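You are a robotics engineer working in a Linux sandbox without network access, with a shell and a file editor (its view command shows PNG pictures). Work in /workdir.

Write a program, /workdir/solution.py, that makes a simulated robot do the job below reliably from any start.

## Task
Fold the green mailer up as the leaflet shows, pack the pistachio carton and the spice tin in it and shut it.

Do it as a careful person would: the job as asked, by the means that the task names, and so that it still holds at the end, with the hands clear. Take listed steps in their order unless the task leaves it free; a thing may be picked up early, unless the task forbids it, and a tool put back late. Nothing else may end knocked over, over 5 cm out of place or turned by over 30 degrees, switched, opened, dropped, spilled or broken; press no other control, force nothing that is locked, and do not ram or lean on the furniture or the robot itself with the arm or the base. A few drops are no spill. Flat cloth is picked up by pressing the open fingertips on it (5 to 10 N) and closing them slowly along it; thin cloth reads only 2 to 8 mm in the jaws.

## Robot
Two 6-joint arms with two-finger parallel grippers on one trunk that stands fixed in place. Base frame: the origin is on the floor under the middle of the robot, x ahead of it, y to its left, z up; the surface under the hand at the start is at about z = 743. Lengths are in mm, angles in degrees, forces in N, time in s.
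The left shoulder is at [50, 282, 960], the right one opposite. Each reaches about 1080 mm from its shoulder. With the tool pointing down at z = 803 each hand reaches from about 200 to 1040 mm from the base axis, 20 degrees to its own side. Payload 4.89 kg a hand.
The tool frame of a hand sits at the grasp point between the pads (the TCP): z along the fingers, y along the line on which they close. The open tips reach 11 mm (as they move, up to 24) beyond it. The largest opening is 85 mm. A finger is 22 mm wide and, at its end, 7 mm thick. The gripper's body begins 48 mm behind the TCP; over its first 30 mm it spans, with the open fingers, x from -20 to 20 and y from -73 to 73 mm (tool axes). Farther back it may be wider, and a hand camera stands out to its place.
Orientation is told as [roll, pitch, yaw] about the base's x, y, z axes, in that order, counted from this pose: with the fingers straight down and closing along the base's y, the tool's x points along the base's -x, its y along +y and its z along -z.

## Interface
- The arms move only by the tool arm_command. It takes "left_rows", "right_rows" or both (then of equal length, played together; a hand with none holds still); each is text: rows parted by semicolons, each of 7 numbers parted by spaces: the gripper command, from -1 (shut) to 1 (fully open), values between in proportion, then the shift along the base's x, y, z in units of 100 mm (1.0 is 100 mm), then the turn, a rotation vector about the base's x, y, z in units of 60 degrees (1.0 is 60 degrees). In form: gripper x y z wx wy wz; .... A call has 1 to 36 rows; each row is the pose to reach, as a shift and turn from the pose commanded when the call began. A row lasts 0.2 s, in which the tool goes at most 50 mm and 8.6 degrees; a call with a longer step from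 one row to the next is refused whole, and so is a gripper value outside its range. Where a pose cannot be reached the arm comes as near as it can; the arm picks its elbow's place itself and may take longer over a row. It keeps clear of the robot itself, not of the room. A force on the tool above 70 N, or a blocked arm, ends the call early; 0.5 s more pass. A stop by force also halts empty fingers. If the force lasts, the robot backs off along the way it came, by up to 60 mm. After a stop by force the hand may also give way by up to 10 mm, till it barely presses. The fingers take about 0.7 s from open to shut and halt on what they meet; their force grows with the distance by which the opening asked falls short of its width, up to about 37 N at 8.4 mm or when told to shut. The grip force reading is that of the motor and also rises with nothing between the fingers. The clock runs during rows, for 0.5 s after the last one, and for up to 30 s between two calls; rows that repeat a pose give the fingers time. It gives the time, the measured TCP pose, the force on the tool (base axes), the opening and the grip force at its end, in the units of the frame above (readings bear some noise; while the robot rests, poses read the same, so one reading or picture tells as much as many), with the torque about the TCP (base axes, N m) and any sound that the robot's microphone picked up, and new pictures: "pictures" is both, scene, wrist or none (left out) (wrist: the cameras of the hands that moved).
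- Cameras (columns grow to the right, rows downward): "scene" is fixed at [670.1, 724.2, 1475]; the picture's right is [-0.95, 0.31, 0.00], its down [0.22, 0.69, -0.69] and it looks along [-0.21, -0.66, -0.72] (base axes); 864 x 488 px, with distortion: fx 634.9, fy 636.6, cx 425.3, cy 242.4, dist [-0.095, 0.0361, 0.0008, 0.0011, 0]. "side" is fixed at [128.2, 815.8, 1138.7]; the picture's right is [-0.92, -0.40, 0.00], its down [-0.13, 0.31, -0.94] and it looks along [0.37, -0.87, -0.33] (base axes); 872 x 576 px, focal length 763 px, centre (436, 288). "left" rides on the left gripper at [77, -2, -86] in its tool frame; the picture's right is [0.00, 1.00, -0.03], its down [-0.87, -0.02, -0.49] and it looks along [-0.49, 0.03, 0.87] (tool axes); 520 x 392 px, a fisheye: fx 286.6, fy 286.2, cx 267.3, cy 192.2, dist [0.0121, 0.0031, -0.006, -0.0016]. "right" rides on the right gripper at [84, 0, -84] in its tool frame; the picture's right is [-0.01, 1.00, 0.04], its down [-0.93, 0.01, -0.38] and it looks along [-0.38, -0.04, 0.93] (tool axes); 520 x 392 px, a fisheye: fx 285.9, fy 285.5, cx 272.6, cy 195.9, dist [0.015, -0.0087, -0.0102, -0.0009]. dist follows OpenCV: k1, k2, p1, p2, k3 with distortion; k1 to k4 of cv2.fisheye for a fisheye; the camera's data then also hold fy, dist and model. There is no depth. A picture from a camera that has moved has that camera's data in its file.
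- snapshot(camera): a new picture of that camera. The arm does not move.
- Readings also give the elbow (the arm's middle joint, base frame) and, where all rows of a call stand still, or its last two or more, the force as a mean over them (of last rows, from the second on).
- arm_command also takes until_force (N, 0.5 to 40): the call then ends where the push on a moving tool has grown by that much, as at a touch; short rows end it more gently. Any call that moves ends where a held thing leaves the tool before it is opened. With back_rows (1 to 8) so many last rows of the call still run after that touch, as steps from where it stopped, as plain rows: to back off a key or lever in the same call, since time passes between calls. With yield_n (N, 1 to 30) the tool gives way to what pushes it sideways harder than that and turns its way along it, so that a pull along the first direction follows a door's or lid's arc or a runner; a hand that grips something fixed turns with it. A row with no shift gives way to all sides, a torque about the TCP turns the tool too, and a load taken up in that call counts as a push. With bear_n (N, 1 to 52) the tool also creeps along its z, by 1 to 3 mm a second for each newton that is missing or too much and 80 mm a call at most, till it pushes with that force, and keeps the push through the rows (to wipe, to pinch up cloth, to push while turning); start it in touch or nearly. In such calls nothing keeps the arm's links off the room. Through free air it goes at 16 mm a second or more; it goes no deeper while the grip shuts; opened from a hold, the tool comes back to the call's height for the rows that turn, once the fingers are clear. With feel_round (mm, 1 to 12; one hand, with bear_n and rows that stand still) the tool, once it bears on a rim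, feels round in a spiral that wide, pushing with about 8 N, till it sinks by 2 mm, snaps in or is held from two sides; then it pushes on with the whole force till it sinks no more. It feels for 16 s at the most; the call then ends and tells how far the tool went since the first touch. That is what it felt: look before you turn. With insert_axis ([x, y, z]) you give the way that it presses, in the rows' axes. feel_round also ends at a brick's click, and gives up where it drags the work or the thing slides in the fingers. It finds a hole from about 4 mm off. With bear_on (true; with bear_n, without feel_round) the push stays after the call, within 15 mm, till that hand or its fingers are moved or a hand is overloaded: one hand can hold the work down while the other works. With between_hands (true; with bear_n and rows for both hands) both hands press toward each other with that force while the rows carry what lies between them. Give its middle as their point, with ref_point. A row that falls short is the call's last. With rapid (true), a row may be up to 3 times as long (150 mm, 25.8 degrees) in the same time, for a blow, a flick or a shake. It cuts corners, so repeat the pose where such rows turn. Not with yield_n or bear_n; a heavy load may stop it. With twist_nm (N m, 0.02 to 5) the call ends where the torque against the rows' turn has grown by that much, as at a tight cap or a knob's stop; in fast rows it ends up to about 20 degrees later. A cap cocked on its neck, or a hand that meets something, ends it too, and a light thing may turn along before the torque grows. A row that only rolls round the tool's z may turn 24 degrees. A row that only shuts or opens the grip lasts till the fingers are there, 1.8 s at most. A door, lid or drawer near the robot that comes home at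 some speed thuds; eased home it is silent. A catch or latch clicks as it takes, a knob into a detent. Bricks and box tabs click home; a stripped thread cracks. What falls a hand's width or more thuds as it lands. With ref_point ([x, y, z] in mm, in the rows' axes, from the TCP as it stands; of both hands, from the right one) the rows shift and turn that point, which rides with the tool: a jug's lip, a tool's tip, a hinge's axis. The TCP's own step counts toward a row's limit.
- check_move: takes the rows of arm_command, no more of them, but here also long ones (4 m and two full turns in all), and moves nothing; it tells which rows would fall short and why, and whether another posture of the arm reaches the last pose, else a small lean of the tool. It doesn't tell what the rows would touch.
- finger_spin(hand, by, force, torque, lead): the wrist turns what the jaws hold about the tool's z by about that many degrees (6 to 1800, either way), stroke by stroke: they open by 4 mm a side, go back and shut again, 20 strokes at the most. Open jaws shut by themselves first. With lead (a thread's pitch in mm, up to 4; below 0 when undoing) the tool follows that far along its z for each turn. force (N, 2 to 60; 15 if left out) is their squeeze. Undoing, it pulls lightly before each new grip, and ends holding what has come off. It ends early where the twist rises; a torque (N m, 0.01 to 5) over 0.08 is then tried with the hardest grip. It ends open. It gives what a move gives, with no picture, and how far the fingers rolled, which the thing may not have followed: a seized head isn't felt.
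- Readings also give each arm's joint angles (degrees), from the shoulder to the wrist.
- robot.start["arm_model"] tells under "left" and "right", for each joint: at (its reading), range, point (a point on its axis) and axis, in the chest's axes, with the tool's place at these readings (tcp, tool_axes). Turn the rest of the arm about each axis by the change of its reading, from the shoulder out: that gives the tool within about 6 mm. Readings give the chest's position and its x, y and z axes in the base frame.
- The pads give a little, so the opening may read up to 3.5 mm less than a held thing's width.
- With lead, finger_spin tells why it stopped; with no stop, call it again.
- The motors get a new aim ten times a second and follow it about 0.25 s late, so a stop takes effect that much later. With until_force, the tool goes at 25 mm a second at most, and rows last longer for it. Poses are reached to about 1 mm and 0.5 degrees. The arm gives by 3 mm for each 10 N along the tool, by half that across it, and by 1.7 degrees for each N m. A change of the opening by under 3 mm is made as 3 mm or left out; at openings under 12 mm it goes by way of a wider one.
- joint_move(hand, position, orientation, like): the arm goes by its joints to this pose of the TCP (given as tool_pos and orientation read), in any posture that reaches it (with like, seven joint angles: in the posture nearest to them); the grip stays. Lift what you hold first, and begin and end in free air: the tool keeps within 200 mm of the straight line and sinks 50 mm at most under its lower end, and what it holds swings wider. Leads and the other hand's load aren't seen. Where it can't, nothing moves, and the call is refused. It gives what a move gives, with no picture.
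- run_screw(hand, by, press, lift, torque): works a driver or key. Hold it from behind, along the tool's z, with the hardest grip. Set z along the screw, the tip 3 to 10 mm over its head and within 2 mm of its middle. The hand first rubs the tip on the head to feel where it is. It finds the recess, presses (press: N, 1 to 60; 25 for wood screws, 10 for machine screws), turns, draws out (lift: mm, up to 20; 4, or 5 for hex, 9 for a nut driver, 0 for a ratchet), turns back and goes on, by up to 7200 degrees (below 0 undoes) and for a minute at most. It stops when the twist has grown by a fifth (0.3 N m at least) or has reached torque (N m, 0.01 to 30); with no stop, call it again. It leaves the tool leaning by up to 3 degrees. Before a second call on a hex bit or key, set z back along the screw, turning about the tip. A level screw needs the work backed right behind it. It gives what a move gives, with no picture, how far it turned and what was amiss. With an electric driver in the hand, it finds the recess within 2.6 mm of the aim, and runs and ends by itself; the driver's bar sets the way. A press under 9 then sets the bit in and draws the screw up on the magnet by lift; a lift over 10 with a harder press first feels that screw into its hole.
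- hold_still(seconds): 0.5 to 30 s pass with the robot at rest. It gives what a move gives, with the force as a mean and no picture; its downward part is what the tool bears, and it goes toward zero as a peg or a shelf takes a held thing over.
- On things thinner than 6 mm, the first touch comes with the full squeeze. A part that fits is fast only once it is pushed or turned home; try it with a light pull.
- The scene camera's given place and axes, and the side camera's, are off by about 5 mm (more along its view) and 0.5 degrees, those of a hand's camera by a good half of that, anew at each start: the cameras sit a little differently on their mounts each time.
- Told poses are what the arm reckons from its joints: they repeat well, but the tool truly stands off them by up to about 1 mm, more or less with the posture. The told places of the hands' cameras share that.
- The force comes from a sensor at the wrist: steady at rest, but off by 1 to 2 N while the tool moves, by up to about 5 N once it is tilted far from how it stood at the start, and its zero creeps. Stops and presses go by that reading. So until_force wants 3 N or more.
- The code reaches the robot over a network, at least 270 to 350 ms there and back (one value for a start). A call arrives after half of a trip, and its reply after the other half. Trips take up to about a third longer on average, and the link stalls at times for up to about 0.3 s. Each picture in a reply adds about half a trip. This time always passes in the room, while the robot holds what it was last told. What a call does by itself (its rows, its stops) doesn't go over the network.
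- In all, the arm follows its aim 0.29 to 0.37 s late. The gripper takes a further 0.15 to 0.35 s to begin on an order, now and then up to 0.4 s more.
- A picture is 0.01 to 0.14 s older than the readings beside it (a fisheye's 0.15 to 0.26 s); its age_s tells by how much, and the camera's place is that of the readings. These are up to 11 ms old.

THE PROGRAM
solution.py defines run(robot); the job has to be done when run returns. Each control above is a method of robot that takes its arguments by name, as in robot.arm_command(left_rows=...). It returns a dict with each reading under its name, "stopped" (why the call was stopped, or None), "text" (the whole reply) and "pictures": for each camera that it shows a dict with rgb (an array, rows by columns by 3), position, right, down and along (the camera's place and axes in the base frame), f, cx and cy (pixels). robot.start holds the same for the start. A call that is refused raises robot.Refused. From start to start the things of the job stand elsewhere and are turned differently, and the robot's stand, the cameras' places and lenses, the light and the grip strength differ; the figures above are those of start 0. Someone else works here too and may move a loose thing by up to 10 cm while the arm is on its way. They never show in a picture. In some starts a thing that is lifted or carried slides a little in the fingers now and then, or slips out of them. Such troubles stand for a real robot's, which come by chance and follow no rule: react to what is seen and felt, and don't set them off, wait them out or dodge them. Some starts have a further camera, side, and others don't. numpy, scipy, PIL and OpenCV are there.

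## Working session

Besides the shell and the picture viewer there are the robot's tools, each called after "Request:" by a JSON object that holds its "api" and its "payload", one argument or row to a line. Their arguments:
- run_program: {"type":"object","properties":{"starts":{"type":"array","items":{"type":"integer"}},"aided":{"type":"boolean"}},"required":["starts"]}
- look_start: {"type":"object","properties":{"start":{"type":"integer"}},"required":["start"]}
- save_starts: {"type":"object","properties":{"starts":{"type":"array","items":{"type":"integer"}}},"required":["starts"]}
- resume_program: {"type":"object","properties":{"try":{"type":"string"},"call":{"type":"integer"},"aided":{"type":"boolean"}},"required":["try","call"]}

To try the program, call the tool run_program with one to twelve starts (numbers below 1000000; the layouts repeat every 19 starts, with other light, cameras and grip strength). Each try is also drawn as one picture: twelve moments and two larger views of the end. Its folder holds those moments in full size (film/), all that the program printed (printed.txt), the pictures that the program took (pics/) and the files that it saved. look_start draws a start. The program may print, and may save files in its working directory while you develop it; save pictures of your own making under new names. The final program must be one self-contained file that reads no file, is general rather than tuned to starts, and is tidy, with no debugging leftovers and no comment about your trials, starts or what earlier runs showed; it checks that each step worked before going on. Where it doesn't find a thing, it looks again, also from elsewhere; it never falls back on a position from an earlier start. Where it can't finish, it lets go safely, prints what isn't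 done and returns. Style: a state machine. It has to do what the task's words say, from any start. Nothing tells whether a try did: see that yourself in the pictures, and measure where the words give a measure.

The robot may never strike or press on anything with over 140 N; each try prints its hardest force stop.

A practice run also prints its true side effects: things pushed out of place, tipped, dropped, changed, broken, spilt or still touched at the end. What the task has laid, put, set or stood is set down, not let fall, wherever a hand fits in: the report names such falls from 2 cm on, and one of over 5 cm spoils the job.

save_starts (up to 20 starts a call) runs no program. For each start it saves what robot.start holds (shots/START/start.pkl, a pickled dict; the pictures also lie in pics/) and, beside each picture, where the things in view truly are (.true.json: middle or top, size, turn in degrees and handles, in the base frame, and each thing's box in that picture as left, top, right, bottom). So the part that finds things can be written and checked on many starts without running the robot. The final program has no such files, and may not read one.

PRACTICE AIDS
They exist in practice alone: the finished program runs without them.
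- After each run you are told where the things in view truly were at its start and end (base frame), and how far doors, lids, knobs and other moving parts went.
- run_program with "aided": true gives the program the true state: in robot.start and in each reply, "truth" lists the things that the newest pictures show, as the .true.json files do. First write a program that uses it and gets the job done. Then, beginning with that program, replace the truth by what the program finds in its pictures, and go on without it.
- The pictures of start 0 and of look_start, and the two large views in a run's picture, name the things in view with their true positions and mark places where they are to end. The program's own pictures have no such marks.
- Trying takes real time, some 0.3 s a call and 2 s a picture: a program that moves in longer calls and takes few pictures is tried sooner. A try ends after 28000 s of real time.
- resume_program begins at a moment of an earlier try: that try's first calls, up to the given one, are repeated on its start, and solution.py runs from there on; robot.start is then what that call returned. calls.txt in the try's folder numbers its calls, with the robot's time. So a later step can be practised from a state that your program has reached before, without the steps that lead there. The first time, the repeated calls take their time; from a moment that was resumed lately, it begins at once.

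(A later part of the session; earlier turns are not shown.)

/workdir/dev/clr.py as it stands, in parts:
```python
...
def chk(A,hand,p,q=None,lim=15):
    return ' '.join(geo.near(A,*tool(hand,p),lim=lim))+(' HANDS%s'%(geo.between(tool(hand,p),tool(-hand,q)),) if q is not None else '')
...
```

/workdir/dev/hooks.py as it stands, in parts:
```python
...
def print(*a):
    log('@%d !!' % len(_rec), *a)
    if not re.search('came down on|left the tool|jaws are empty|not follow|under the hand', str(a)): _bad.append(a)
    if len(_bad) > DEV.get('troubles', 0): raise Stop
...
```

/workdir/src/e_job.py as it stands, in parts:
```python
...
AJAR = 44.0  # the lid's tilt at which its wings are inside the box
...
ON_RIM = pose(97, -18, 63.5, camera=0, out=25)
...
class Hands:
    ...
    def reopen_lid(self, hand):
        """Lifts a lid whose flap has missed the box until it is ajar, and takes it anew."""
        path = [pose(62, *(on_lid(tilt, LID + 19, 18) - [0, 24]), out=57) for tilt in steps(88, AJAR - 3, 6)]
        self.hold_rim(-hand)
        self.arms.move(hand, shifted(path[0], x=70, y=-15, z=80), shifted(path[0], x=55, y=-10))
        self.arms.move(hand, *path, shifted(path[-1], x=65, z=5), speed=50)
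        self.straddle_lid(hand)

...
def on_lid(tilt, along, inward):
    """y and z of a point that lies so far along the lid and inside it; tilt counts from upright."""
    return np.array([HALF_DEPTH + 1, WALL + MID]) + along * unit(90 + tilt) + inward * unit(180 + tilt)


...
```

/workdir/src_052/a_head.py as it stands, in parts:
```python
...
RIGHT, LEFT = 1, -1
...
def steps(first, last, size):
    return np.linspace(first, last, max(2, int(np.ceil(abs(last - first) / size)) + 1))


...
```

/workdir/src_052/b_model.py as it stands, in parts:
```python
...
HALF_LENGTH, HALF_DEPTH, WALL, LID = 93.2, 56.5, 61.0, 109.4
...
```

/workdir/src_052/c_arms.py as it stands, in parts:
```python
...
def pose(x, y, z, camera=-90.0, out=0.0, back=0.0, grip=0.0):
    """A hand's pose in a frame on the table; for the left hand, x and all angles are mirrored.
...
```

```bash
cd /workdir && cat src/d_eyes.py; cat dev/clr.py; cat dev/res.py; cat mk full
```

```text
# ---------------------------------------------------------------------------------------------
# The cameras
# ---------------------------------------------------------------------------------------------

NOMINAL_TABLE, ITEM_HEIGHT = 743.0, 16.0
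MOUNT = ("right", "down", "along", "pitch", "yaw", "roll", "bleed")
MOUNT_DOUBT = (3.0, 3.0, 3.0, 0.3, 0.3, 0.3, 0.5)


def sample(image, pixels):
    pixels = np.asarray(pixels, np.float32)
    if pixels.ndim == 2:
        return sample(image, pixels[None])[0]
    return cv2.remap(image, pixels, None, cv2.INTER_LINEAR, borderMode=cv2.BORDER_REPLICATE)


def disc(radius):
    return cv2.getStructuringElement(cv2.MORPH_ELLIPSE, (2 * round(radius) + 1,) * 2)


def signed_distance(mask):
    """Distance from the mask's edge, positive outside, stacked with its gradient."""
    inside = cv2.distanceTransform(mask, cv2.DIST_L2, 5)
    outside = cv2.distanceTransform(1 - mask, cv2.DIST_L2, 5)
    distance = cv2.GaussianBlur(np.where(mask, 0.5 - inside, outside - 0.5), (0, 0), 1.0)
    down, right = np.gradient(cv2.GaussianBlur(distance, (0, 0), 2.5))
    return np.dstack([distance, right, down])


def greenness(rgb):
    red, green, blue = np.moveaxis(rgb, -1, 0)
    return (green - np.maximum(red, 0.92 * blue)) / (green + red + 12)


def redness(rgb):
    red, green, _ = np.moveaxis(rgb, -1, 0)
    return (red - green) / (green + red + 30)


def rosiness(rgb):
    red, green, blue = np.moveaxis(rgb, -1, 0)
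    return (red + 0.35 * blue - 1.35 * green) / (green + red + 40)


def blueness(rgb):
    red, green, blue = np.moveaxis(rgb, -1, 0)
    return (2 * blue - red - green) / (red + green + blue + 40)


def paleness(rgb):
    return 0.3 * np.log(rgb[..., 0] + rgb[..., 2] + 20)


def carton_look(x, y, boxed):
    """The carton from above, as (colour measure, expected pattern, where it applies)."""
    top, around = (abs(x) < 43) & (abs(y) < 26.5), (abs(x) < 53) & (abs(y) < 35)
    band, title = top & (y < -9.5), (abs(x) < 36) & (abs(y - 3) < 5)
    label = (paleness, -1.0 * band - 0.4 * title, (abs(x) < 40) & (abs(y) < 24))
    if boxed:
        return [label, (paleness, top - 0.4 * band, around)]
    return [label, (rosiness, -1.0 * band - 0.35 * top, around), (blueness, top - 1.4 * band, around)]


def tin_look(x, y, boxed):
    radius = np.hypot(x, y)
    return [(rosiness, np.interp(radius, [12, 20, 25, 33], [0.7, 1, 1, 0]), radius < (40 if boxed else 48))]


LOOKS = {CARTON: carton_look, TIN: tin_look}


def correlation(image, pattern, where):
    """Normalised correlation, which stays low where the image has little contrast."""
    mean = (where / where.sum()).astype(np.float32)
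    kernel = (mean * (pattern - pattern[where].mean()) / pattern[where].std()).astype(np.float32)
    variance = cv2.filter2D(image ** 2, -1, mean) - cv2.filter2D(image, -1, mean) ** 2
    return cv2.filter2D(image, -1, kernel) / np.sqrt(np.maximum(variance, 0) + 0.012 ** 2)


class View:
    """A picture, enlarged to twice its size, with the green card marked in it."""

    def __init__(self, camera, picture, tool=None):
        self.camera, self.picture, self.tool = camera, picture, tool
        self.position = np.array(picture["position"], float)
        self.axes = np.array([picture["right"], picture["down"], picture["along"]], float).T
        rgb = cv2.GaussianBlur(np.asarray(picture["rgb"], np.float32), (0, 0), 0.7)
        self.rgb = cv2.resize(rgb, None, fx=2, fy=2)
        self.green = (greenness(self.rgb) > 0.04).astype(np.uint8)
        # In light and in shade this is low on the green card, and higher all around it.
        self.warmth = self.rgb[..., 0] - 0.6 * self.rgb[..., 1]

    def overshoot(self, pixels, outward, tolerance):
        """How far each pixel lies beyond the card's edge, and whether there is an edge near it."""
        offsets = np.arange(-tolerance - 6, tolerance + 6.1, 0.25)
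        profile = sample(self.warmth, pixels[:, None] + offsets[:, None] * outward[:, None])
        rise = 4 * np.gradient(cv2.GaussianBlur(profile, (41, 1), 6), axis=1)
        peaks = (rise > np.roll(rise, 1, axis=1)) & (rise >= np.roll(rise, -1, axis=1))
        score = rise * peaks * np.clip(1 - (offsets / (tolerance + 2)) ** 2, 0, 1)
        return -offsets[score.argmax(axis=1)], score.max(axis=1) > 0.8

    def project(self, points, mounts):
        offset = np.array([mounts.get((self.camera, key), 0.0) for key in MOUNT])
        local = (points - self.position) @ self.axes - offset[:3]
        x, y, z = np.moveaxis(local - np.cross(np.radians(offset[3:6]), local), -1, 0)
        k = self.picture.get("dist")
        if self.picture.get("model") == "fisheye":
            radius = np.hypot(x, y) + 1e-9
            angle = np.arctan2(radius, z)
            scale = angle * np.polyval([*k[::-1], 1], np.minimum(angle, 1.15) ** 2) / radius
            x, y = x * scale, y * scale
        else:
            x, y = x / np.maximum(z, 1), y / np.maximum(z, 1)
            if k is not None:
                square = np.minimum(x * x + y * y, 1.0)
                scale = np.polyval([k[4], k[1], k[0], 1], square) + 2 * (k[2] * y + k[3] * x) * (square < 1)
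                x, y = x * scale + k[3] * square, y * scale + k[2] * square
        focal = [self.picture["f"], self.picture.get("fy") or self.picture["f"]]
        return 2 * (np.stack([x, y], -1) * focal + [self.picture["cx"], self.picture["cy"]]) + 0.5

    def shows(self, points, pixels):
        """Whether the points lie in the picture and clear of the camera's own open fingers."""
        rays = points - self.position
        inside = np.all((pixels > 8) & (pixels < np.array(self.green.shape[::-1]) - 8), axis=-1)
        inside &= rays @ self.axes[:, 2] > 0.52 * np.linalg.norm(rays, axis=-1)
        if self.tool is None:
            return inside
        origin, rays = (self.position - self.tool[0]) @ self.tool[1], rays @ self.tool[1]
        _, y, z = np.moveaxis(origin + rays * (12 - origin[0]) / np.minimum(rays[..., :1], -1e-3), -1, 0)
        return inside & (z > np.where((abs(y) > 29) & (abs(y) < 85), 17, -42))

    def facing(self, places):
        """Which of the panels' edge points border a face that is seen, and not just edge on."""
        rays = [self.position - points for points in placed(places, EDGES)]
        return np.concatenate([np.sign(EDGES[name][:, 2] - MID) * (ray @ axes[:, 2]) / np.linalg.norm(ray, axis=1)
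                               for ray, (name, (axes, _)) in zip(rays, places.items())]) > 0.25

    def faces(self, places, mounts):
        """The outline, in pixels, of the face that each panel turns to the camera."""
        corners = placed(places, CORNERS)
        halves = [np.split(points, 2)[int(axes[:, 2] @ (self.position - points[0]) > 0)]
                  for points, (axes, _) in zip(corners, places.values())]
        return np.split(self.project(np.vstack(halves), mounts), np.cumsum([len(half) for half in halves])[:-1])

    def silhouette(self, places, mounts, shrink=1):
        mask = np.zeros_like(self.green[::shrink, ::shrink])
        for outline in self.faces(places, mounts):
            cv2.fillPoly(mask, [np.round(outline * 16 / shrink).astype(np.int32)], 1, shift=4)
        return mask


class Plan:
    """A level grid of points in a frame, on which pictures are laid out as if seen from above."""

    def __init__(self, frame, xs, ys, pitch, height=0.0):
        x, y = np.meshgrid(np.arange(*xs, pitch), np.arange(*ys, pitch))
        self.local = np.dstack([x, y, np.full(x.shape, float(height))])
        self.points = frame.to_base(self.local)
        self.pitch = pitch

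    def colours(self, view, mounts):
        pixels = view.project(self.points, mounts)
        return sample(view.rgb, pixels), view.shows(self.points, pixels)


class Eyes:
    """Keeps the estimate of the mailer's shape and of how the cameras sit on their mounts."""

    def __init__(self):
        self.shape = dict.fromkeys(["x", "y", "yaw", *PANELS], 0.0) | {"z": NOMINAL_TABLE}
        self.mounts = {}
        self.fixed = set()

    def fix(self, angles):
        """Notes the angles of creases that are locked from now on."""
        self.shape.update(angles)
        self.fixed.update(angles)

    def find_blank(self, views):
        """Searches the whole table for the flat blank. Returns how well it matches, up to 1."""
        plan = Plan(Frame([0, 0, self.shape["z"]], 0), (100, 1200), (-850, 850), 5, CARD)
        green, seen = np.zeros((2, *plan.points.shape[:2]), bool)
        for view in views:
            rgb, shown = plan.colours(view, self.mounts)
            green |= shown & (greenness(rgb) > 0.06)
            seen |= shown & (redness(rgb) > 0.02)
        votes = np.where(green, 1.0 - 0.5 * seen, -1.0 * seen).astype(np.float32)
        best = (-1.0,)
        for yaw in range(-270, 90, 4):
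            blank = np.zeros((131, 131), np.uint8)
            for panel in PANELS.values():
                outline = np.array(panel[3]) @ turn(Z, yaw)[:2, :2].T / plan.pitch + 65
                cv2.fillPoly(blank, [np.round(outline).astype(np.int32)], 1)
            template = 2 * blank.astype(np.float32) - cv2.dilate(blank, disc(6))
            _, match, _, (column, row) = cv2.minMaxLoc(cv2.filter2D(votes, -1, template / abs(template).sum()))
            best = max(best, (match, *plan.points[row, column, :2], yaw))
        self.shape.update(zip(("x", "y", "yaw"), best[1:]))
        return best[0]

    def search(self, views, ranges):
        """Tries the given values of the shape, one name after the other, for the best cover of green."""
        votes = [2.0 * view.green[::4, ::4] - 1 for view in views]

        def cover(shape):
            places = panel_places(shape)
            return sum(vote[view.silhouette(places, self.mounts, 4) > 0].sum() for view, vote in zip(views, votes))

        expected = dict(self.shape)
        for _ in range(3):
            before = dict(self.shape)
            for name, values in ranges.items():
                self.shape[name] = max([self.shape[name], *values], key=lambda value: (
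                    cover(self.shape | {name: value}) - 0.4 * abs(value - expected[name])))
            if self.shape == before:
                break

    def fit(self, views, doubts):
        """Moves the model's outline onto the edge of the green.

        doubts names the values of the shape and of the mounts that may change, and by about how
        much. Returns the share of the outline that lies on such an edge.
        """
        names, scale = list(doubts), np.array(list(doubts.values()))
        start = np.array([(self.shape | self.mounts).get(name, 0.0) for name in names])
        change = np.zeros(len(names))

        def model(trial):
            values = self.shape | self.mounts | dict(zip(names, start + trial * scale))
            places = panel_places(values)
            return values, places, np.vstack(placed(places, EDGES))

        for tolerance in (24, 16, 10, 7, 5, 4, 3, 3, 3):
            values, places, points = model(change)
            nudged = [model(change + 0.01 * step) for step in np.eye(len(names))]
            normal, gradient, matched = np.eye(len(names)), change.copy(), []
            for view in views:
                pixels = view.project(points, values)
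                outline = cv2.morphologyEx(view.silhouette(places, values), cv2.MORPH_CLOSE, disc(5))
                own = sample(signed_distance(outline), pixels)
                use = view.facing(places) & view.shows(points, pixels) & (own[:, 0] > -1.5)
                if not use.any():
                    continue
                outward = own[use, 1:] / np.linalg.norm(own[use, 1:] + 1e-6, axis=1, keepdims=True)
                error, agrees = view.overshoot(pixels[use], outward, tolerance)
                bleed = (view.camera, "bleed")
                error += values.get(bleed, 0.0)
                weight = agrees * np.clip(1 - (error / tolerance) ** 2, 0, 1) ** 2 / (0.8 * tolerance) ** 2
                slopes = np.array([np.sum((view.project(moved[use], other) - pixels[use]) * outward, axis=1)
                                   + other.get(bleed, 0.0) - values.get(bleed, 0.0)
                                   for other, _, moved in nudged]) / 0.01
                normal += slopes * weight @ slopes.T
                gradient += slopes * weight @ error
                matched += list(agrees & (abs(error) < 4))
            change -= np.linalg.solve(normal, gradient)
        for name, value in zip(names, start + change * scale):
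            (self.shape if name in self.shape else self.mounts)[name] = value
        return np.mean(matched) if matched else 0.0

    def follow(self, views, bent, reach):
        """Finds the mailer within reach of its last place, with the named creases bent anew."""
        ranges = {name: np.arange(-4, 125, 6) for name in bent}
        for name, size in (("x", reach), ("y", reach), ("yaw", reach / 3)):
            ranges[name] = self.shape[name] + steps(-size, size, size / reach * 4)
        self.search(views, ranges)
        loose = [name for name in CREASES if name not in self.fixed]
        return self.fit(views, dict.fromkeys(loose, 3) | dict.fromkeys([*bent, "x", "y", "yaw"], 15))

    def calibrate(self, views, height_doubt):
        """Fits the flat blank and the cameras' mounts together."""
        doubts = {"x": 30, "y": 30, "z": height_doubt, "yaw": 10}
        for view in views:
            looser = 1 if view.tool else 2
            doubts.update({(view.camera, key): looser * doubt for key, doubt in zip(MOUNT, MOUNT_DOUBT)})
        return self.fit(views, doubts)

    def find_item(self, views, item, frame, xs, ys, height=ITEM_HEIGHT):
        """The best match, up to 1, for the carton or the tin within that part of the table, and its frame."""
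        _, found = self.match_item(views, item, frame, xs, ys, np.arange(0, 360, 10), 3, height)
        return self.match_item(views, item, found, (-9, 9), (-9, 9), np.arange(-10, 11, 2), 1, height)

    def match_item(self, views, item, frame, xs, ys, yaws, pitch, height):
        margin = 66 // pitch
        ticks = np.arange(-margin, margin + 1) * pitch
        plan = Plan(frame, xs + ticks[[0, -1]], ys + ticks[[0, -1]], pitch, height)
        grid = np.array(np.meshgrid(ticks, ticks))
        boxed, yaws = height > ITEM_HEIGHT, yaws if item == CARTON else [0]
        looks = [LOOKS[item](*np.tensordot(turn(Z, -yaw)[:2, :2], grid, 1), boxed) for yaw in yaws]
        total, count = np.zeros((len(yaws), *plan.points.shape[:2])), 0.02 * len(views) - 0.01
        for view in views:
            rgb, shown = plan.colours(view, self.mounts)
            mailer = cv2.dilate(view.silhouette(panel_places(self.shape), self.mounts), disc(7))
            mailer = sample(mailer, view.project(plan.points, self.mounts)) > 0
            if not boxed and (shown & ~mailer).any():
                rgb[mailer] = np.median(rgb[shown & ~mailer], axis=0)
            whole = cv2.erode(shown.astype(np.uint8), disc(30 / pitch))
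            images = [measure(rgb) for measure, _, _ in looks[0]]
            for index, look in enumerate(looks):
                scores = [correlation(image, *part[1:]) for image, part in zip(images, look)]
                total[index] += whole * np.min(scores, axis=0)
            count = count + whole
        score = (total / count)[:, margin:-margin, margin:-margin]
        index, row, column = np.unravel_index(score.argmax(), score.shape)
        return score.max(), frame.moved(*plan.local[row + margin, column + margin, :2], yaws[index])

    def find_table_edge(self, views):
        """The frame that lies on the table's front edge, straight before the mailer, or None."""
        centre = frame_of(self.shape).origin
        best = (0.06, None)
        for yaw in np.arange(-135, -44, 1.0):
            frame = Frame(centre, yaw)
            plan = Plan(frame, (-480, 480), (-340, -95), 4)
            total = count = 0
            for view in views:
                rgb, shown = plan.colours(view, self.mounts)
                shown &= (plan.points[..., 0] > 190) & (greenness(rgb) < 0.04)
                level = np.log(rgb + 10)
                step = np.linalg.norm(level[3:] - level[:-3], axis=2) / 1.7
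                both = shown[3:] & shown[:-3] & (redness(rgb[3:]) > 0)
                total += (np.minimum(step, 0.25) * both).sum(axis=1)
                count += both.sum(axis=1)
            score = total / (count + 60)
            if score.max() > best[0]:
                best = (score.max(), frame.moved(y=plan.local[score.argmax(), 0, 1] + 1.5 * plan.pitch))
        return best[1]


"""from clr import *; chk(A, hand, pose[, other pose])"""
import sys,glob; sys.path.insert(0,'/workdir/dev'); import geo
exec(''.join(open(p).read() for p in sorted(glob.glob('/workdir/src/[a-y]_*.py'))))
def tool(hand,p): return Arms.to_tool(None,hand,p,Frame([0,0,0],0))
def chk(A,hand,p,q=None,lim=15):
    return ' '.join(geo.near(A,*tool(hand,p),lim=lim))+(' HANDS%s'%(geo.between(tool(hand,p),tool(-hand,q)),) if q is not None else '')
EARS=dict(eFL=72,eFR=72,eBL=72,eBR=72)
"""res.py RUN CALL 'python body' [troubles] -> writes dev/main.py that restores the estimate and runs body"""
import sys,pickle; sys.path.insert(0,'/workdir/dev'); import show
d=show.rundir(sys.argv[1]); looks=pickle.load(open(d+'/looks.pkl','rb')); rec=pickle.load(open(d+'/rec.pkl','rb'))
n=int(sys.argv[2]); off=len([l for l in open(d+'/calls.txt') if l[0].isdigit()])-len(rec)
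l=[l for l in looks if l['n']<=n][-1]; w=l['work'] or looks[-1]['work']; w1=[k for k in looks if k['work']][0]['work']; fl=lambda D:{k:round(float(v),3) for k,v in D.items()}
open('/workdir/dev/main.py','w').write('''DEV = dict(troubles=%s)
def main(job, spy):
    arms, hands = job.arms, job.hands
    job.shape.update(%r); job.eyes.mounts.update(%r); job.expected = %r; job.workplace = Frame(*%r); job.table = %s; job.__dict__.update(%r); job.eyes.fixed = set(%r); arms.clicks = %d; arms.frame = frame_of(job.shape); job.looked(1)
    %s
'''%(sys.argv[4] if len(sys.argv)>4 else 0,fl(l['shape']),fl(l['mounts']),l['expected'],w,'Frame(*%r)'%(looks[-1]['table'],) if 'table' in looks[-1] else 'Frame(*%r).moved(y=-152)'%(w1,),l.get('extra',{}),sorted(l.get('fixed',[])),l.get('clicks',2*(l['shape']['left top']>70)+2*(l['shape']['right top']>70)),sys.argv[3].strip().replace('\n','\n    ')))
print('resume',d,'call',n+off)
#!/bin/bash
cd /workdir; cat src/[a-y]_*.py dev/hooks.py dev/main.py > solution.py; python3 -m py_compile solution.py
#!/bin/bash
cd /workdir; printf 'DEV = dict(troubles=%s)\ndef main(job, spy):\n    job.run(job.find_mailer)\n' ${1:-0} > dev/main.py; ./mk
```

```bash
cd /workdir && sed -n 1,80p dev/geo.py; cat dev/main.py | cut -c1-1500
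```

```text
"""Geometric models for offline clearance checks."""
import numpy as np, cv2
from scipy.spatial.transform import Rotation as Rot
X,Y,Z=np.eye(3)
def rot(a,d):
    a=np.asarray(a,float); return Rot.from_rotvec(a/np.linalg.norm(a)*np.radians(d)).as_matrix()
def ext(g): return 11+np.sqrt(57.5**2-(37-(85.4-g)/2)**2)-44
def link(name,a,b,hx,ht,pad=0):
    a=np.array(a,float); b=np.array(b,float); z=(b-a)/np.linalg.norm(b-a); x=X if abs(z[0])<.1 else Y; y=np.cross(z,x)
    return (name,(a+b)/2,np.c_[x,y,z],np.array([hx,ht,np.linalg.norm(b-a)/2+pad]),'box')
def gripper(g,cam=(82,0,-85)):
    e=ext(g); P=[]; I=np.eye(3); b=-138.4
    for s in (1,-1):
        n='+' if s>0 else '-'
        P.append(('pad'+n,np.array([0,s*(g/2+3.3),e-18.75]),I,np.array([11,3.3,18.75]),'box'))
        P.append(('plate'+n,np.array([0,s*(g/2+9.5),e-26]),I,np.array([7.5,3.2,19.5]),'box'))
        j1=np.array([0,s*(g/2+7.5),e-44.5]); j2=np.array([0,s*(g/2+25.5),e-51])
        P.append(link('foll'+n,j1,j2,13.5,6,4))
        P.append(link('knuck'+n,j1,[0,s*13.2,b+60.9],19.5,6,5))
        o=np.array([30.6,b+54.9]); t=np.array([abs(j2[1]),j2[2]]); r1,r2=32.1,50; d=np.linalg.norm(t-o); a=(r1*r1-r2*r2+d*d)/2/d; h=np.sqrt(r1*r1-a*a); u=(t-o)/d
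        k=o+a*u+h*np.array([u[1],-u[0]]); j3=np.array([0,s*k[0],k[1]])
        P.append(link('coupl'+n,j2,j3,13.5,6,4))
        P.append(link('driv'+n,[0,s*o[0],o[1]],j3,6,6))
    P.append(('palm',np.array([0,0,b+56]),I,np.array([17,24,21]),'box'))
    P.append(('base',np.array([0,0,b+40]),I,np.array([27,40,16]),'box'))
    P.append(('neck',np.array([0,0,b-10]),I,np.array([38,38,38]),'cyl'))
    P.append(('wrist',np.array([0,0,-242]),I,np.array([42,42,58]),'cyl'))
    c=np.array(cam,float); Rc=rot(Y,-25)
    P.append(('cam',c-Rc[:,2]*12,Rc,np.array([14,19,13]),'box'))
    P.append(link('brack',c-Rc[:,2]*20,[30,0,-128],10,4))
    P.append(('conn',np.array([-46,0,-100]),I,np.array([10,13,22]),'box'))
    return P
def mir(p): return [(-x,y) for x,y in p]
def miry(p): return [(x,-y) for x,y in p]
def rect(a,b,c,d): return [(a,c),(b,c),(b,d),(a,d)]
EAR=[(90,59.5),(140,59.5),(142,62),(142,100),(118,113),(90,115)]
WING=[(82,121),(92,123),(104,129),(118,142),(128,156),(135,168),(135,202),(82,221)]
INNER=[(161.1,-54),(221,-51),(221,51),(161.1,54)]
FLAP=[(77.5,227),(77.5,263),(75,273),(68,281),(58,283)]
PANELS={'floor':(None,None,None,rect(-93.2,93.2,-56.5,56.5)),
 'F':('floor',(0,-56.5),-X,rect(-90,90,-117,-56.5)),'B':('floor',(0,56.5),X,rect(-90,90,56.5,117.6)),
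 'Lid':('B',(0,117.6),X,rect(-82,82,117.6,227)),'T':('Lid',(0,227),X,FLAP+mir(FLAP)[::-1])}
for n,s,f in (('R',1,lambda p:p),('L',-1,mir)):
    PANELS.update({'eF'+n:('F',(90*s,0),-s*Y,f(miry(EAR))),'eB'+n:('B',(90*s,0),-s*Y,f(EAR)),'W'+n:('Lid',(82*s,0),-s*Y,f(WING)),
     'o'+n:('floor',(93.2*s,0),-s*Y,f(rect(93.2,154.3,-58,58))),'t'+n:('o'+n,(154.3*s,0),-s*Y,f(rect(154.3,161.1,-54,54))),'i'+n:('t'+n,(161.1*s,0),-s*Y,f(INNER))})
def frames(A):
    T={}
    for n,(par,pv,ax,poly) in PANELS.items():
        if par is None: T[n]=(np.eye(3),np.zeros(3)); continue
        R=rot(ax,A.get(n) or 0); c=np.array([*pv,1.5]); Rp,tp=T[par]
        T[n]=(Rp@R,Rp@(c-R@c)+tp)
    return T
def polys(A):
    T=frames(A); return {n:np.array([(*p,1.5) for p in PANELS[n][3]])@T[n][0].T+T[n][1] for n in T}
SAMP={}
for n,(_,_,_,poly) in PANELS.items():
    p=np.array(poly,np.float32); lo,hi=p.min(0),p.max(0)
    q=[(x,y) for x in np.arange(lo[0],hi[0],3) for y in np.arange(lo[1],hi[1],3) if cv2.pointPolygonTest(p,(float(x),float(y)),False)>0]
    for a,b in zip(p,np.roll(p,-1,0)): q+=list(np.linspace(a,b,int(np.linalg.norm(b-a)/2)+2))
    SAMP[n]=np.c_[np.array(q),np.full(len(q),1.5)]
def sdf(part,P):
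    _,c,R,h,kind=part; q=(P-c)@R
    d=np.abs(q)-h if kind=='box' else np.stack([np.hypot(q[:,0],q[:,1])-h[0],np.abs(q[:,2])-h[2]],1)
    return np.linalg.norm(np.maximum(d,0),axis=1)+np.minimum(d.max(1),0)
def place(parts,p,R): return [(n,p+R@c,R@Q,h,k) for n,c,Q,h,k in parts]
def faces(part):
    _,c,R,h,kind=part
    ring=np.array([(1,1),(-1,1),(-1,-1),(1,-1)],float) if kind=='box' else np.array([(np.cos(a),np.sin(a)) for a in np.arange(12)*np.pi/6])
    top=np.c_[ring,np.ones(len(ring))]*h@R.T+c; bot=np.c_[ring,-np.ones(len(ring))]*h@R.T+c
    return [top,bot]+[np.array([top[i-1],top[i],bot[i],bot[i-1]]) for i in range(len(ring))]
def surf(part):
    return np.vstack([np.linspace(f[i-1],f[i],5) for f in faces(part) for i in range(len(f))])
def near(A,p,R,g,lim=3):
    T=frames(A); out=[]; parts=place(gripper(g),p,R)
    for n in T:
        P=SAMP[n]@T[n][0].T+T[n][1]
        d=[(sdf(q,P).min()-1.5,q[0]) for q in parts]
        out+=['%s/%s:%.0f'%(k,n,v) for v,k in sorted(d)[:1] if v<lim]
    d=min((min(f[:,2].min() for f in faces(q)),q[0]) for q in parts)
    if d[0]<lim: out.append('%s/table:%.0f'%(d[1],d[0]))
DEV = dict(troubles=0)
def main(job, spy):
    arms, hands = job.arms, job.hands
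    job.shape.update({'x': 671.127, 'y': -34.258, 'yaw': -78.888, 'floor': 0.18, 'front': 89.0, 'back': 89.0, 'lid': 68.862, 'flap': 46.013, 'right front ear': 90.0, 'right back ear': 90.0, 'right wing': 90.0, 'right outer': 90.0, 'right top': 90.0, 'right inner': 90.0, 'left front ear': 90.0, 'left back ear': 90.0, 'left wing': 90.0, 'left outer': 90.0, 'left top': 90.0, 'left inner': 90.0, 'z': 741.734}); job.eyes.mounts.update({('left', 'right'): -0.312, ('left', 'down'): 1.999, ('left', 'along'): -3.129, ('left', 'pitch'): 0.185, ('left', 'yaw'): 0.052, ('left', 'roll'): -0.086, ('left', 'bleed'): -0.01, ('right', 'right'): -0.863, ('right', 'down'): 1.962, ('right', 'along'): 0.444, ('right', 'pitch'): -0.022, ('right', 'yaw'): 0.148, ('right', 'roll'): -0.008, ('right', 'bleed'): 0.092, ('scene', 'right'): -0.494, ('scene', 'down'): -5.445, ('scene', 'along'): -1.398, ('scene', 'pitch'): -0.516, ('scene', 'yaw'): -0.282, ('scene', 'roll'): 0.053, ('scene', 'bleed'): 0.703}); job.expected = {'lid': 90, 'flap': 90, 'left wing': 90, 'right wing': 90}; job.workplace = Frame(*([655.9909343638361, -33.17646354499094, 741.7339985633992], -76.0)); job.table = Frame(*([525.701504657115, -111.46225093131918, 741.7339985633992], -59.0)); job.__dict__.update({'widths': {'pistachio carton': 55.6, 'spice tin': 58.9}, 'tin': [49.99999999999999, 18.000000000000007]}); job.eyes.fixed = set(['back', 'front', 'left back ear', 'left front ear', 'left inner', 'left outer', 'left top', 'righ
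    job.shut_lid()
```

```bash
cd /workdir && cat dev/hooks.py; ls runs/052_start8 runs/052_start8/film; tail -20 runs/052_start8/printed.txt | cut -c1-300
```

```text
# ---- dev hooks
import sys, pickle, builtins, re, traceback
np.set_printoptions(suppress=True, linewidth=200)
_log = open('log.txt', 'w'); _rec = []
def log(*a): builtins.print(*a, file=_log, flush=True)
SHORT = {'front wall':'F','back wall':'B','lid':'Lid','tuck flap':'T','left lid wing':'WL','right lid wing':'WR','left front ear':'eFL','right front ear':'eFR','left back ear':'eBL','right back ear':'eBR','left outer wall':'oL','left wall top':'tL','left inner wall':'iL','right outer wall':'oR','right wall top':'tR','right inner wall':'iR'}
class Spy:
    def __init__(s, robot):
        s.r = robot; s.start = robot.start; s.Refused = robot.Refused; s.job = None; s.T = {}; s.n = 0; s.take(robot.start)
    def take(s, rep):
        s.now = {o['name'].replace('green mailer ', ''): o for o in rep.get('truth') or []}; s.T.update(s.now)
    def __getattr__(s, name):
        def call(**kw):
            rep = getattr(s.r, name)(**kw); s.take(rep); s.n += 1
            f = sys._getframe(1); tags = []
            while f:
                if f.f_code.co_name not in ('move', 'move_both', 'run', 'main', '<lambda>') and f.f_globals is globals(): tags.append(f.f_code.co_name)
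                f = f.f_back
            a = s.job.arms
            for l in rep['text'].split('\n'):
                if 'out of reach' in l: log('@%d' % s.n, tags[:1], l[:5], l[50:190])
            _rec.append(dict(n=s.n, call=name, tag='<'.join(tags[:2]), hands=[h for h in NAME if NAME[h] + '_rows' in kw], frame=(a.frame.origin.copy(), a.frame.yaw), cam=kw.get('camera'), truth=s.now,
                rep={k: v for k, v in rep.items() if k not in ('pictures', 'truth')}))
            return rep
        return call
def true_frame(spy, z=None):
    T = spy.now; m = T['green mailer']
    src = [(0, 0)]; dst = [m['centre'][:2]]
    for n, p in (('front wall', (0, -56.5)), ('back wall', (0, 56.5)), ('left outer wall', (-93.2, 0)), ('right outer wall', (93.2, 0))):
        if n in T: src.append(p); dst.append(T[n]['pivot'][:2])
    src = np.array(src, float); dst = np.array(dst); yaw = m['yaw']
    if len(src) > 2:
        a = (src - src.mean(0)) @ [1, 1j]; b = (dst - dst.mean(0)) @ [1, 1j]
        yaw = (yaw + 2 * np.degrees(np.angle((b * a.conj()).sum()))) / 3
    o = (dst - src @ turn(Z, yaw)[:2, :2].T).mean(0)
    return Frame([*o, m['foot_top_z'][0] - .3 if z is None else z], yaw)
MINE = {'floor':'tip','front':'F','back':'B','lid':'Lid','flap':'T', **{n+' '+k: v+n[0].upper() for n in ('left','right') for k,v in (('front ear','eF'),('back ear','eB'),('wing','W'),('outer','o'),('top','t'),('inner','i'))}}
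class Stop(BaseException): pass
def print(*a):
    log('@%d !!' % len(_rec), *a)
    if not re.search('came down on|left the tool|jaws are empty|not follow|under the hand', str(a)): _bad.append(a)
    if len(_bad) > DEV.get('troubles', 0): raise Stop
_bad = []; _looks = []
def _looked(job, match):
    spy = job.robot; sh = job.shape; out = '@%d %s m%.2f' % (spy.n, list(job.tries)[-1] if job.tries else '', match)
    T = {}
    for r in _rec[-2:]: T.update(r['truth'])
    if 'green mailer' in T:
        spy.now = T; t = true_frame(spy); e = t.from_base(frame_of(sh).origin)
        out += ' err %.1f %.1f %.1f y%.1f' % (*e, sh['yaw'] - t.yaw)
    A = {SHORT[n]: o['now'] for n, o in T.items() if n in SHORT}
    for n, k in MINE.items():
        if k in A and abs(A[k] - sh[n]) > 3: out += ' %s=%.0f(%.0f!)' % (k, sh[n], A[k])
        elif n in getattr(job, 'expected', {}): out += ' %s=%.0f%s' % (k, sh[n], '' if k in A or not A else '?')
    log(out); _looks.append(dict(n=spy.n, shape=dict(sh), mounts=dict(job.eyes.mounts), expected=dict(getattr(job, 'expected', {})), table=job.table and (job.table.origin.tolist(), job.table.yaw), extra=dict(widths=dict(job.widths), tin=job.tin), fixed=set(job.eyes.fixed), clicks=job.arms.clicks, work=job.workplace and (job.workplace.origin.tolist(), job.workplace.yaw)))
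def _found(job, item, match, place):
    o = job.robot.T.get(item); out = '  %s %.2f at %s' % (item[:5], match, job.arms.frame.from_base(place.origin)[:2].round())
    if o: out += ' err %s %.0f' % ((place.origin - o['centre'])[:2].round(), wrap(place.yaw - o['yaw']) * (item == CARTON))
    log(out)
def _wrap(name, after):
    old = getattr(Eyes, name)
    def new(self, *a):
        r = old(self, *a); after(r, *a); return r
    setattr(Eyes, name, new)
_J = []
Job.looked = _looked
_wrap('follow', lambda r, *a: _looked(_J[0], r))
_wrap('calibrate', lambda r, v, d: d < 1 and _looked(_J[0], r))
_wrap('find_item', lambda r, v, item, *a: _found(_J[0], item, *r))
_wrap('find_table_edge', lambda r, v: r and log('edge', r.yaw, r.from_base(_J[0].arms.frame.origin)[1].round()))
def run(robot):
    spy = Spy(robot); job = spy.job = Job(spy); _J.append(job)
    try: main(job, spy)
    except Stop: pass
    except Exception: log(traceback.format_exc()[-900:])
    import resource; log('rss', resource.getrusage(0).ru_maxrss // 1024, 'cpu', round(resource.getrusage(0).ru_utime))
    pickle.dump(_rec, open('rec.pkl', 'wb')); pickle.dump(_looks, open('looks.pkl', 'wb'))
runs/052_start8:
calls.txt
film
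film.png
log.txt
looks.pkl
pics
printed.txt
rec.pkl
solution.py

runs/052_start8/film:
00_0s.png
01_41s.png
02_95s.png
03_143s.png
04_207s.png
05_290s.png
06_404s.png
07_557s.png
08_771s.png
09_903s.png
10_1056s.png
11_1184s.png
```

```bash
cd /workdir && cat > /tmp/c1.py <<'E'
import sys; sys.path.insert(0,'/workdir/dev')
from clr import *
B=dict(F=89,B=89,eFL=90,eFR=90,eBL=90,eBR=90,oL=90,oR=90,tL=90,tR=90,iL=90,iR=90,WL=90,WR=90)
for Lid,T in ((69,46),(80,60),(60,40)):
  print('state',Lid,T)
  for tilt in steps(88,AJAR-3,6):
    p=pose(62, *(on_lid(tilt, LID + 19, 18) - [np.interp(tilt,[55,75],[0,13]), 24]), out=57)
    print(round(tilt),p[:3].round(),chk(B|dict(Lid=min(Lid,tilt),T=T if tilt>Lid else 46),LEFT,p,ON_RIM,lim=8))
E
python3 /tmp/c1.py; tail -8 runs/052_start8/log.txt
```

```text
state 69 46
88 [ 62. -84.  25.] knuck-/F:6 knuck-/eFL:6 knuck-/oL:5 HANDS(158, 'pad-', 'pad+')
82 [ 62. -85.  38.] knuck-/F:7 foll-/T:5 knuck-/eFL:8 knuck-/oL:6 HANDS(156, 'pad-', 'pad+')
76 [ 62. -84.  52.] plate-/T:7 HANDS(154, 'pad-', 'pad+')
70 [ 62. -79.  65.] plate-/T:-4 HANDS(152, 'pad-', 'pad+')
64 [ 62. -72.  78.] plate-/T:-5 HANDS(151, 'pad-', 'pad+')
59 [ 62. -64.  90.] plate-/T:-3 HANDS(151, 'pad-', 'pad+')
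53 [ 62. -56. 102.] plate-/T:-2 HANDS(152, 'pad-', 'pad+')
47 [ 62. -49. 113.] plate-/T:-2 HANDS(155, 'pad-', 'knuck+')
41 [ 62. -40. 124.] plate-/T:-2 HANDS(156, 'pad-', 'knuck+')
state 80 60
88 [ 62. -84.  25.] knuck-/F:6 plate-/T:-3 knuck-/eFL:6 knuck-/oL:5 HANDS(158, 'pad-', 'pad+')
82 [ 62. -85.  38.] knuck-/F:7 pad-/T:-5 knuck-/eFL:8 knuck-/oL:6 HANDS(156, 'pad-', 'pad+')
76 [ 62. -84.  52.] plate-/T:-5 HANDS(154, 'pad-', 'pad+')
70 [ 62. -79.  65.] plate-/T:-4 HANDS(152, 'pad-', 'pad+')
64 [ 62. -72.  78.] plate-/T:-5 HANDS(151, 'pad-', 'pad+')
59 [ 62. -64.  90.] plate-/T:-3 HANDS(151, 'pad-', 'pad+')
53 [ 62. -56. 102.] plate-/T:-2 HANDS(152, 'pad-', 'pad+')
47 [ 62. -49. 113.] plate-/T:-2 HANDS(155, 'pad-', 'knuck+')
41 [ 62. -40. 124.] plate-/T:-2 HANDS(156, 'pad-', 'knuck+')
state 60 40
88 [ 62. -84.  25.] knuck-/F:6 knuck-/eFL:6 knuck-/oL:5 HANDS(158, 'pad-', 'pad+')
82 [ 62. -85.  38.] knuck-/F:7 knuck-/eFL:8 knuck-/oL:6 HANDS(156, 'pad-', 'pad+')
76 [ 62. -84.  52.]  HANDS(154, 'pad-', 'pad+')
70 [ 62. -79.  65.] coupl-/T:5 HANDS(152, 'pad-', 'pad+')
64 [ 62. -72.  78.] plate-/T:7 HANDS(151, 'pad-', 'pad+')
59 [ 62. -64.  90.] plate-/T:-3 HANDS(151, 'pad-', 'pad+')
53 [ 62. -56. 102.] plate-/T:-2 HANDS(152, 'pad-', 'pad+')
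47 [ 62. -49. 113.] plate-/T:-2 HANDS(155, 'pad-', 'knuck+')
41 [ 62. -40. 124.] plate-/T:-2 HANDS(156, 'pad-', 'knuck+')
@527 shut lid m0.99 err -0.2 -2.3 0.0 y-0.0 Lid=72? T=46 WL=90 WR=90
@527 !! shut lid: the lid stands open
@533 shut lid m0.99 err -0.3 -2.3 0.0 y-0.1 Lid=71? T=46 WL=90 WR=90
@567 shut lid m0.99 err -0.1 -1.8 0.0 y-0.0 Lid=72? T=45 WL=90 WR=90
@567 !! shut lid: the lid stands open
@573 shut lid m0.99 err -0.4 -1.9 0.0 y-0.0 Lid=72? T=46 WL=90 WR=90
@573 !! Not done: 'shut lid' and the steps after it.
rss 304 cpu 52
```

View /workdir/runs/052_start8/film/11_1184s.png

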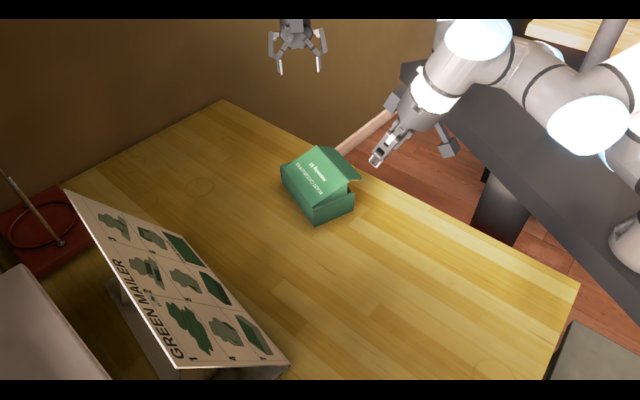

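```bash
cd /workdir && python3 - <<'E'
import sys; sys.path.insert(0,'dev'); from ed import *
with F('e') as f:
    f.rep("""        path = [pose(62, *(on_lid(tilt, LID + 19, 18) - [0, 24]), out=57) for tilt in steps(88, AJAR - 3, 6)]
""","""        path = [pose(62, *(on_lid(tilt, LID + 19, 18) - [np.interp(tilt, [55, 75], [0, 13]), 24]), out=57)
                for tilt in steps(88, AJAR - 3, 6)]
""")
E
python3 dev/res.py 52/8 451 'job.shut_lid()' && ./mk; grep -n "shut lid" runs/052_start8/log.txt | head -3
```

```text
resume /workdir/runs/052_start8 call 451
36:@447 shut lid m0.99 err -0.8 -1.4 0.0 y0.2 Lid=69? T=45 WL=90 WR=90
37:@447 !! shut lid: the lid stands open
38:@453 shut lid m0.99 err -0.4 -1.8 0.0 y0.0 Lid=69 T=46 WL=90 WR=90
```

Request:
{"api": "resume_program", "payload": {
  "try": "runs/052_start8",
  "call": 451,
  "aided": true
}}

```text
start 8: the program ran to its end; ended at 1005 s after 27 calls; force stops 0; side effects: none; picture: runs/053_start8/film.png
truly, at the start (base frame, mm): green mailer middle [722.0, -55.0, 743.0], turned -12.0 degrees; pistachio carton middle [556.0, 238.0, 751.0], turned -77.0 degrees; green mailer inside top [723.0, -51.0, 745.0], turned -12.0 degrees; spice tin middle [821.0, -237.0, 751.0], turned -49.0 degrees; green mailer left lid wing middle [655.0, 136.0, 743.0], turned to 0.0 degrees (shut 90.0, open 0.0); green mailer front wall middle [705.0, -140.0, 743.0], turned to 0.0 degrees (shut 90.0, open 0.0); green mailer left front ear middle [592.0, -115.0, 743.0], turned to -0.0 degrees (shut 90.0, open 0.0); green mailer left back ear middle [627.0, 52.0, 743.0], turned to 0.0 degrees (shut 90.0, open 0.0); green mailer tuck flap middle [774.0, 194.0, 743.0], turned to -0.0 degrees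 (shut 90.0, open 0.0); green mailer right front ear middle [817.0, -162.0, 743.0], turned to -0.0 degrees (shut 90.0, open 0.0); green mailer lid middle [758.0, 114.0, 743.0], turned to -0.0 degrees (shut 90.0, open 0.0); green mailer left inner wall middle [535.0, -16.0, 743.0], turned to 0.0 degrees (shut 90.0, open 0.0); green mailer left outer wall middle [601.0, -30.0, 743.0], turned to -0.0 degrees (shut 90.0, open 0.0); green mailer left wall top middle [568.0, -23.0, 743.0], turned to 0.0 degrees (shut 90.0, open 0.0); green mailer back wall middle [740.0, 31.0, 743.0], turned to -0.0 degrees (shut 90.0, open 0.0); green mailer right outer wall middle [844.0, -80.0, 743.0], turned to -0.0 degrees (shut 90.0, open 0.0)
truly, at the end (base frame, mm): green mailer middle [674.0, -34.0, 743.0], turned -79.0 degrees; pistachio carton middle [671.0, -16.0, 754.0], turned -169.0 degrees; green mailer inside top [678.0, -33.0, 745.0], turned -79.0 degrees; spice tin middle [700.0, -77.0, 754.0], turned -30.0 degrees; green mailer left wall top middle [657.0, 55.0, 804.0], turned to 92.1 degrees (shut 90.0, open 0.0); green mailer right wall top middle [690.0, -122.0, 804.0], turned to 91.9 degrees (shut 90.0, open 0.0); green mailer left front ear middle [626.0, 49.0, 773.0], turned to 89.5 degrees (shut 90.0, open 0.0); green mailer right front ear middle [659.0, -128.0, 773.0], turned to 89.5 degrees (shut 90.0, open 0.0); green mailer left lid wing middle [659.0, 47.0, 780.0], turned to 89.0 degrees (shut 90.0, open 0.0); green mailer left outer wall middle [656.0, 58.0, 774.0], turned to 89.6 degrees (shut 90.0, open 0.0); green mailer right lid wing middle [690.0, -114.0, 780.0], turned to 89.0 degrees (shut 90.0, open 0.0); green mailer right outer wall middle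 [691.0, -126.0, 774.0], turned to 89.5 degrees (shut 90.0, open 0.0); green mailer left inner wall middle [658.0, 51.0, 774.0], turned to 87.3 degrees (shut 90.0, open 0.0); green mailer right inner wall middle [690.0, -119.0, 774.0], turned to 87.4 degrees (shut 90.0, open 0.0); green mailer right back ear middle [721.0, -117.0, 772.0], turned to 89.5 degrees (shut 90.0, open 0.0); green mailer left back ear middle [687.0, 61.0, 772.0], turned to 89.5 degrees (shut 90.0, open 0.0)
truly, parts that move: green mailer left lid wing turns from 90 (shut) to 0 (open) degrees: 0 at the start, -0.6 to 93.2 on the way, 89 at the end; green mailer front wall turns from 90 (shut) to 0 (open) degrees: 0 at the start, 0 to 139.2 on the way, 89.4 at the end; green mailer left front ear turns from 90 (shut) to 0 (open) degrees: -0 at the start, -3.5 to 141.1 on the way, 89.5 at the end; green mailer left back ear turns from 90 (shut) to 0 (open) degrees: 0 at the start, -1 to 136.9 on the way, 89.5 at the end; green mailer tuck flap turns from 90 (shut) to 0 (open) degrees: -0 at the start, -0 to 113.1 on the way, 88.1 at the end; green mailer right front ear turns from 90 (shut) to 0 (open) degrees: -0 at the start, -3.5 to 142.5 on the way, 89.5 at the end; green mailer lid turns from 90 (shut) to 0 (open) degrees: -0 at the start, -1.8 to 91.4 on the way, 91.4 at the end; green mailer left inner wall turns from 90 (shut) to 0 (open) degrees: 0 at the start, 0 to 111.2 on the way, 87.3 at the end
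```

```bash
cd /workdir && d=$(ls -d runs/* | tail -1); echo $d; cat $d/log.txt
```

```text
runs/053_start8
@0  m1.00 Lid=69 T=45 WL=90 WR=90
@27  m0.97 err -0.6 -0.7 0.0 y-0.4 Lid=112? T=90? WL=90 WR=91
rss 149 cpu 2
```

```bash
cd /workdir && rm -rf src_053 && cp -r src src_053 && cat src/[a-y]_*.py > solution.py && python3 dev/lint.py solution.py; wc -l solution.py
```

```text
unused globals {'at_heights', 'along_outline'}
long lines []
1473 solution.py
```

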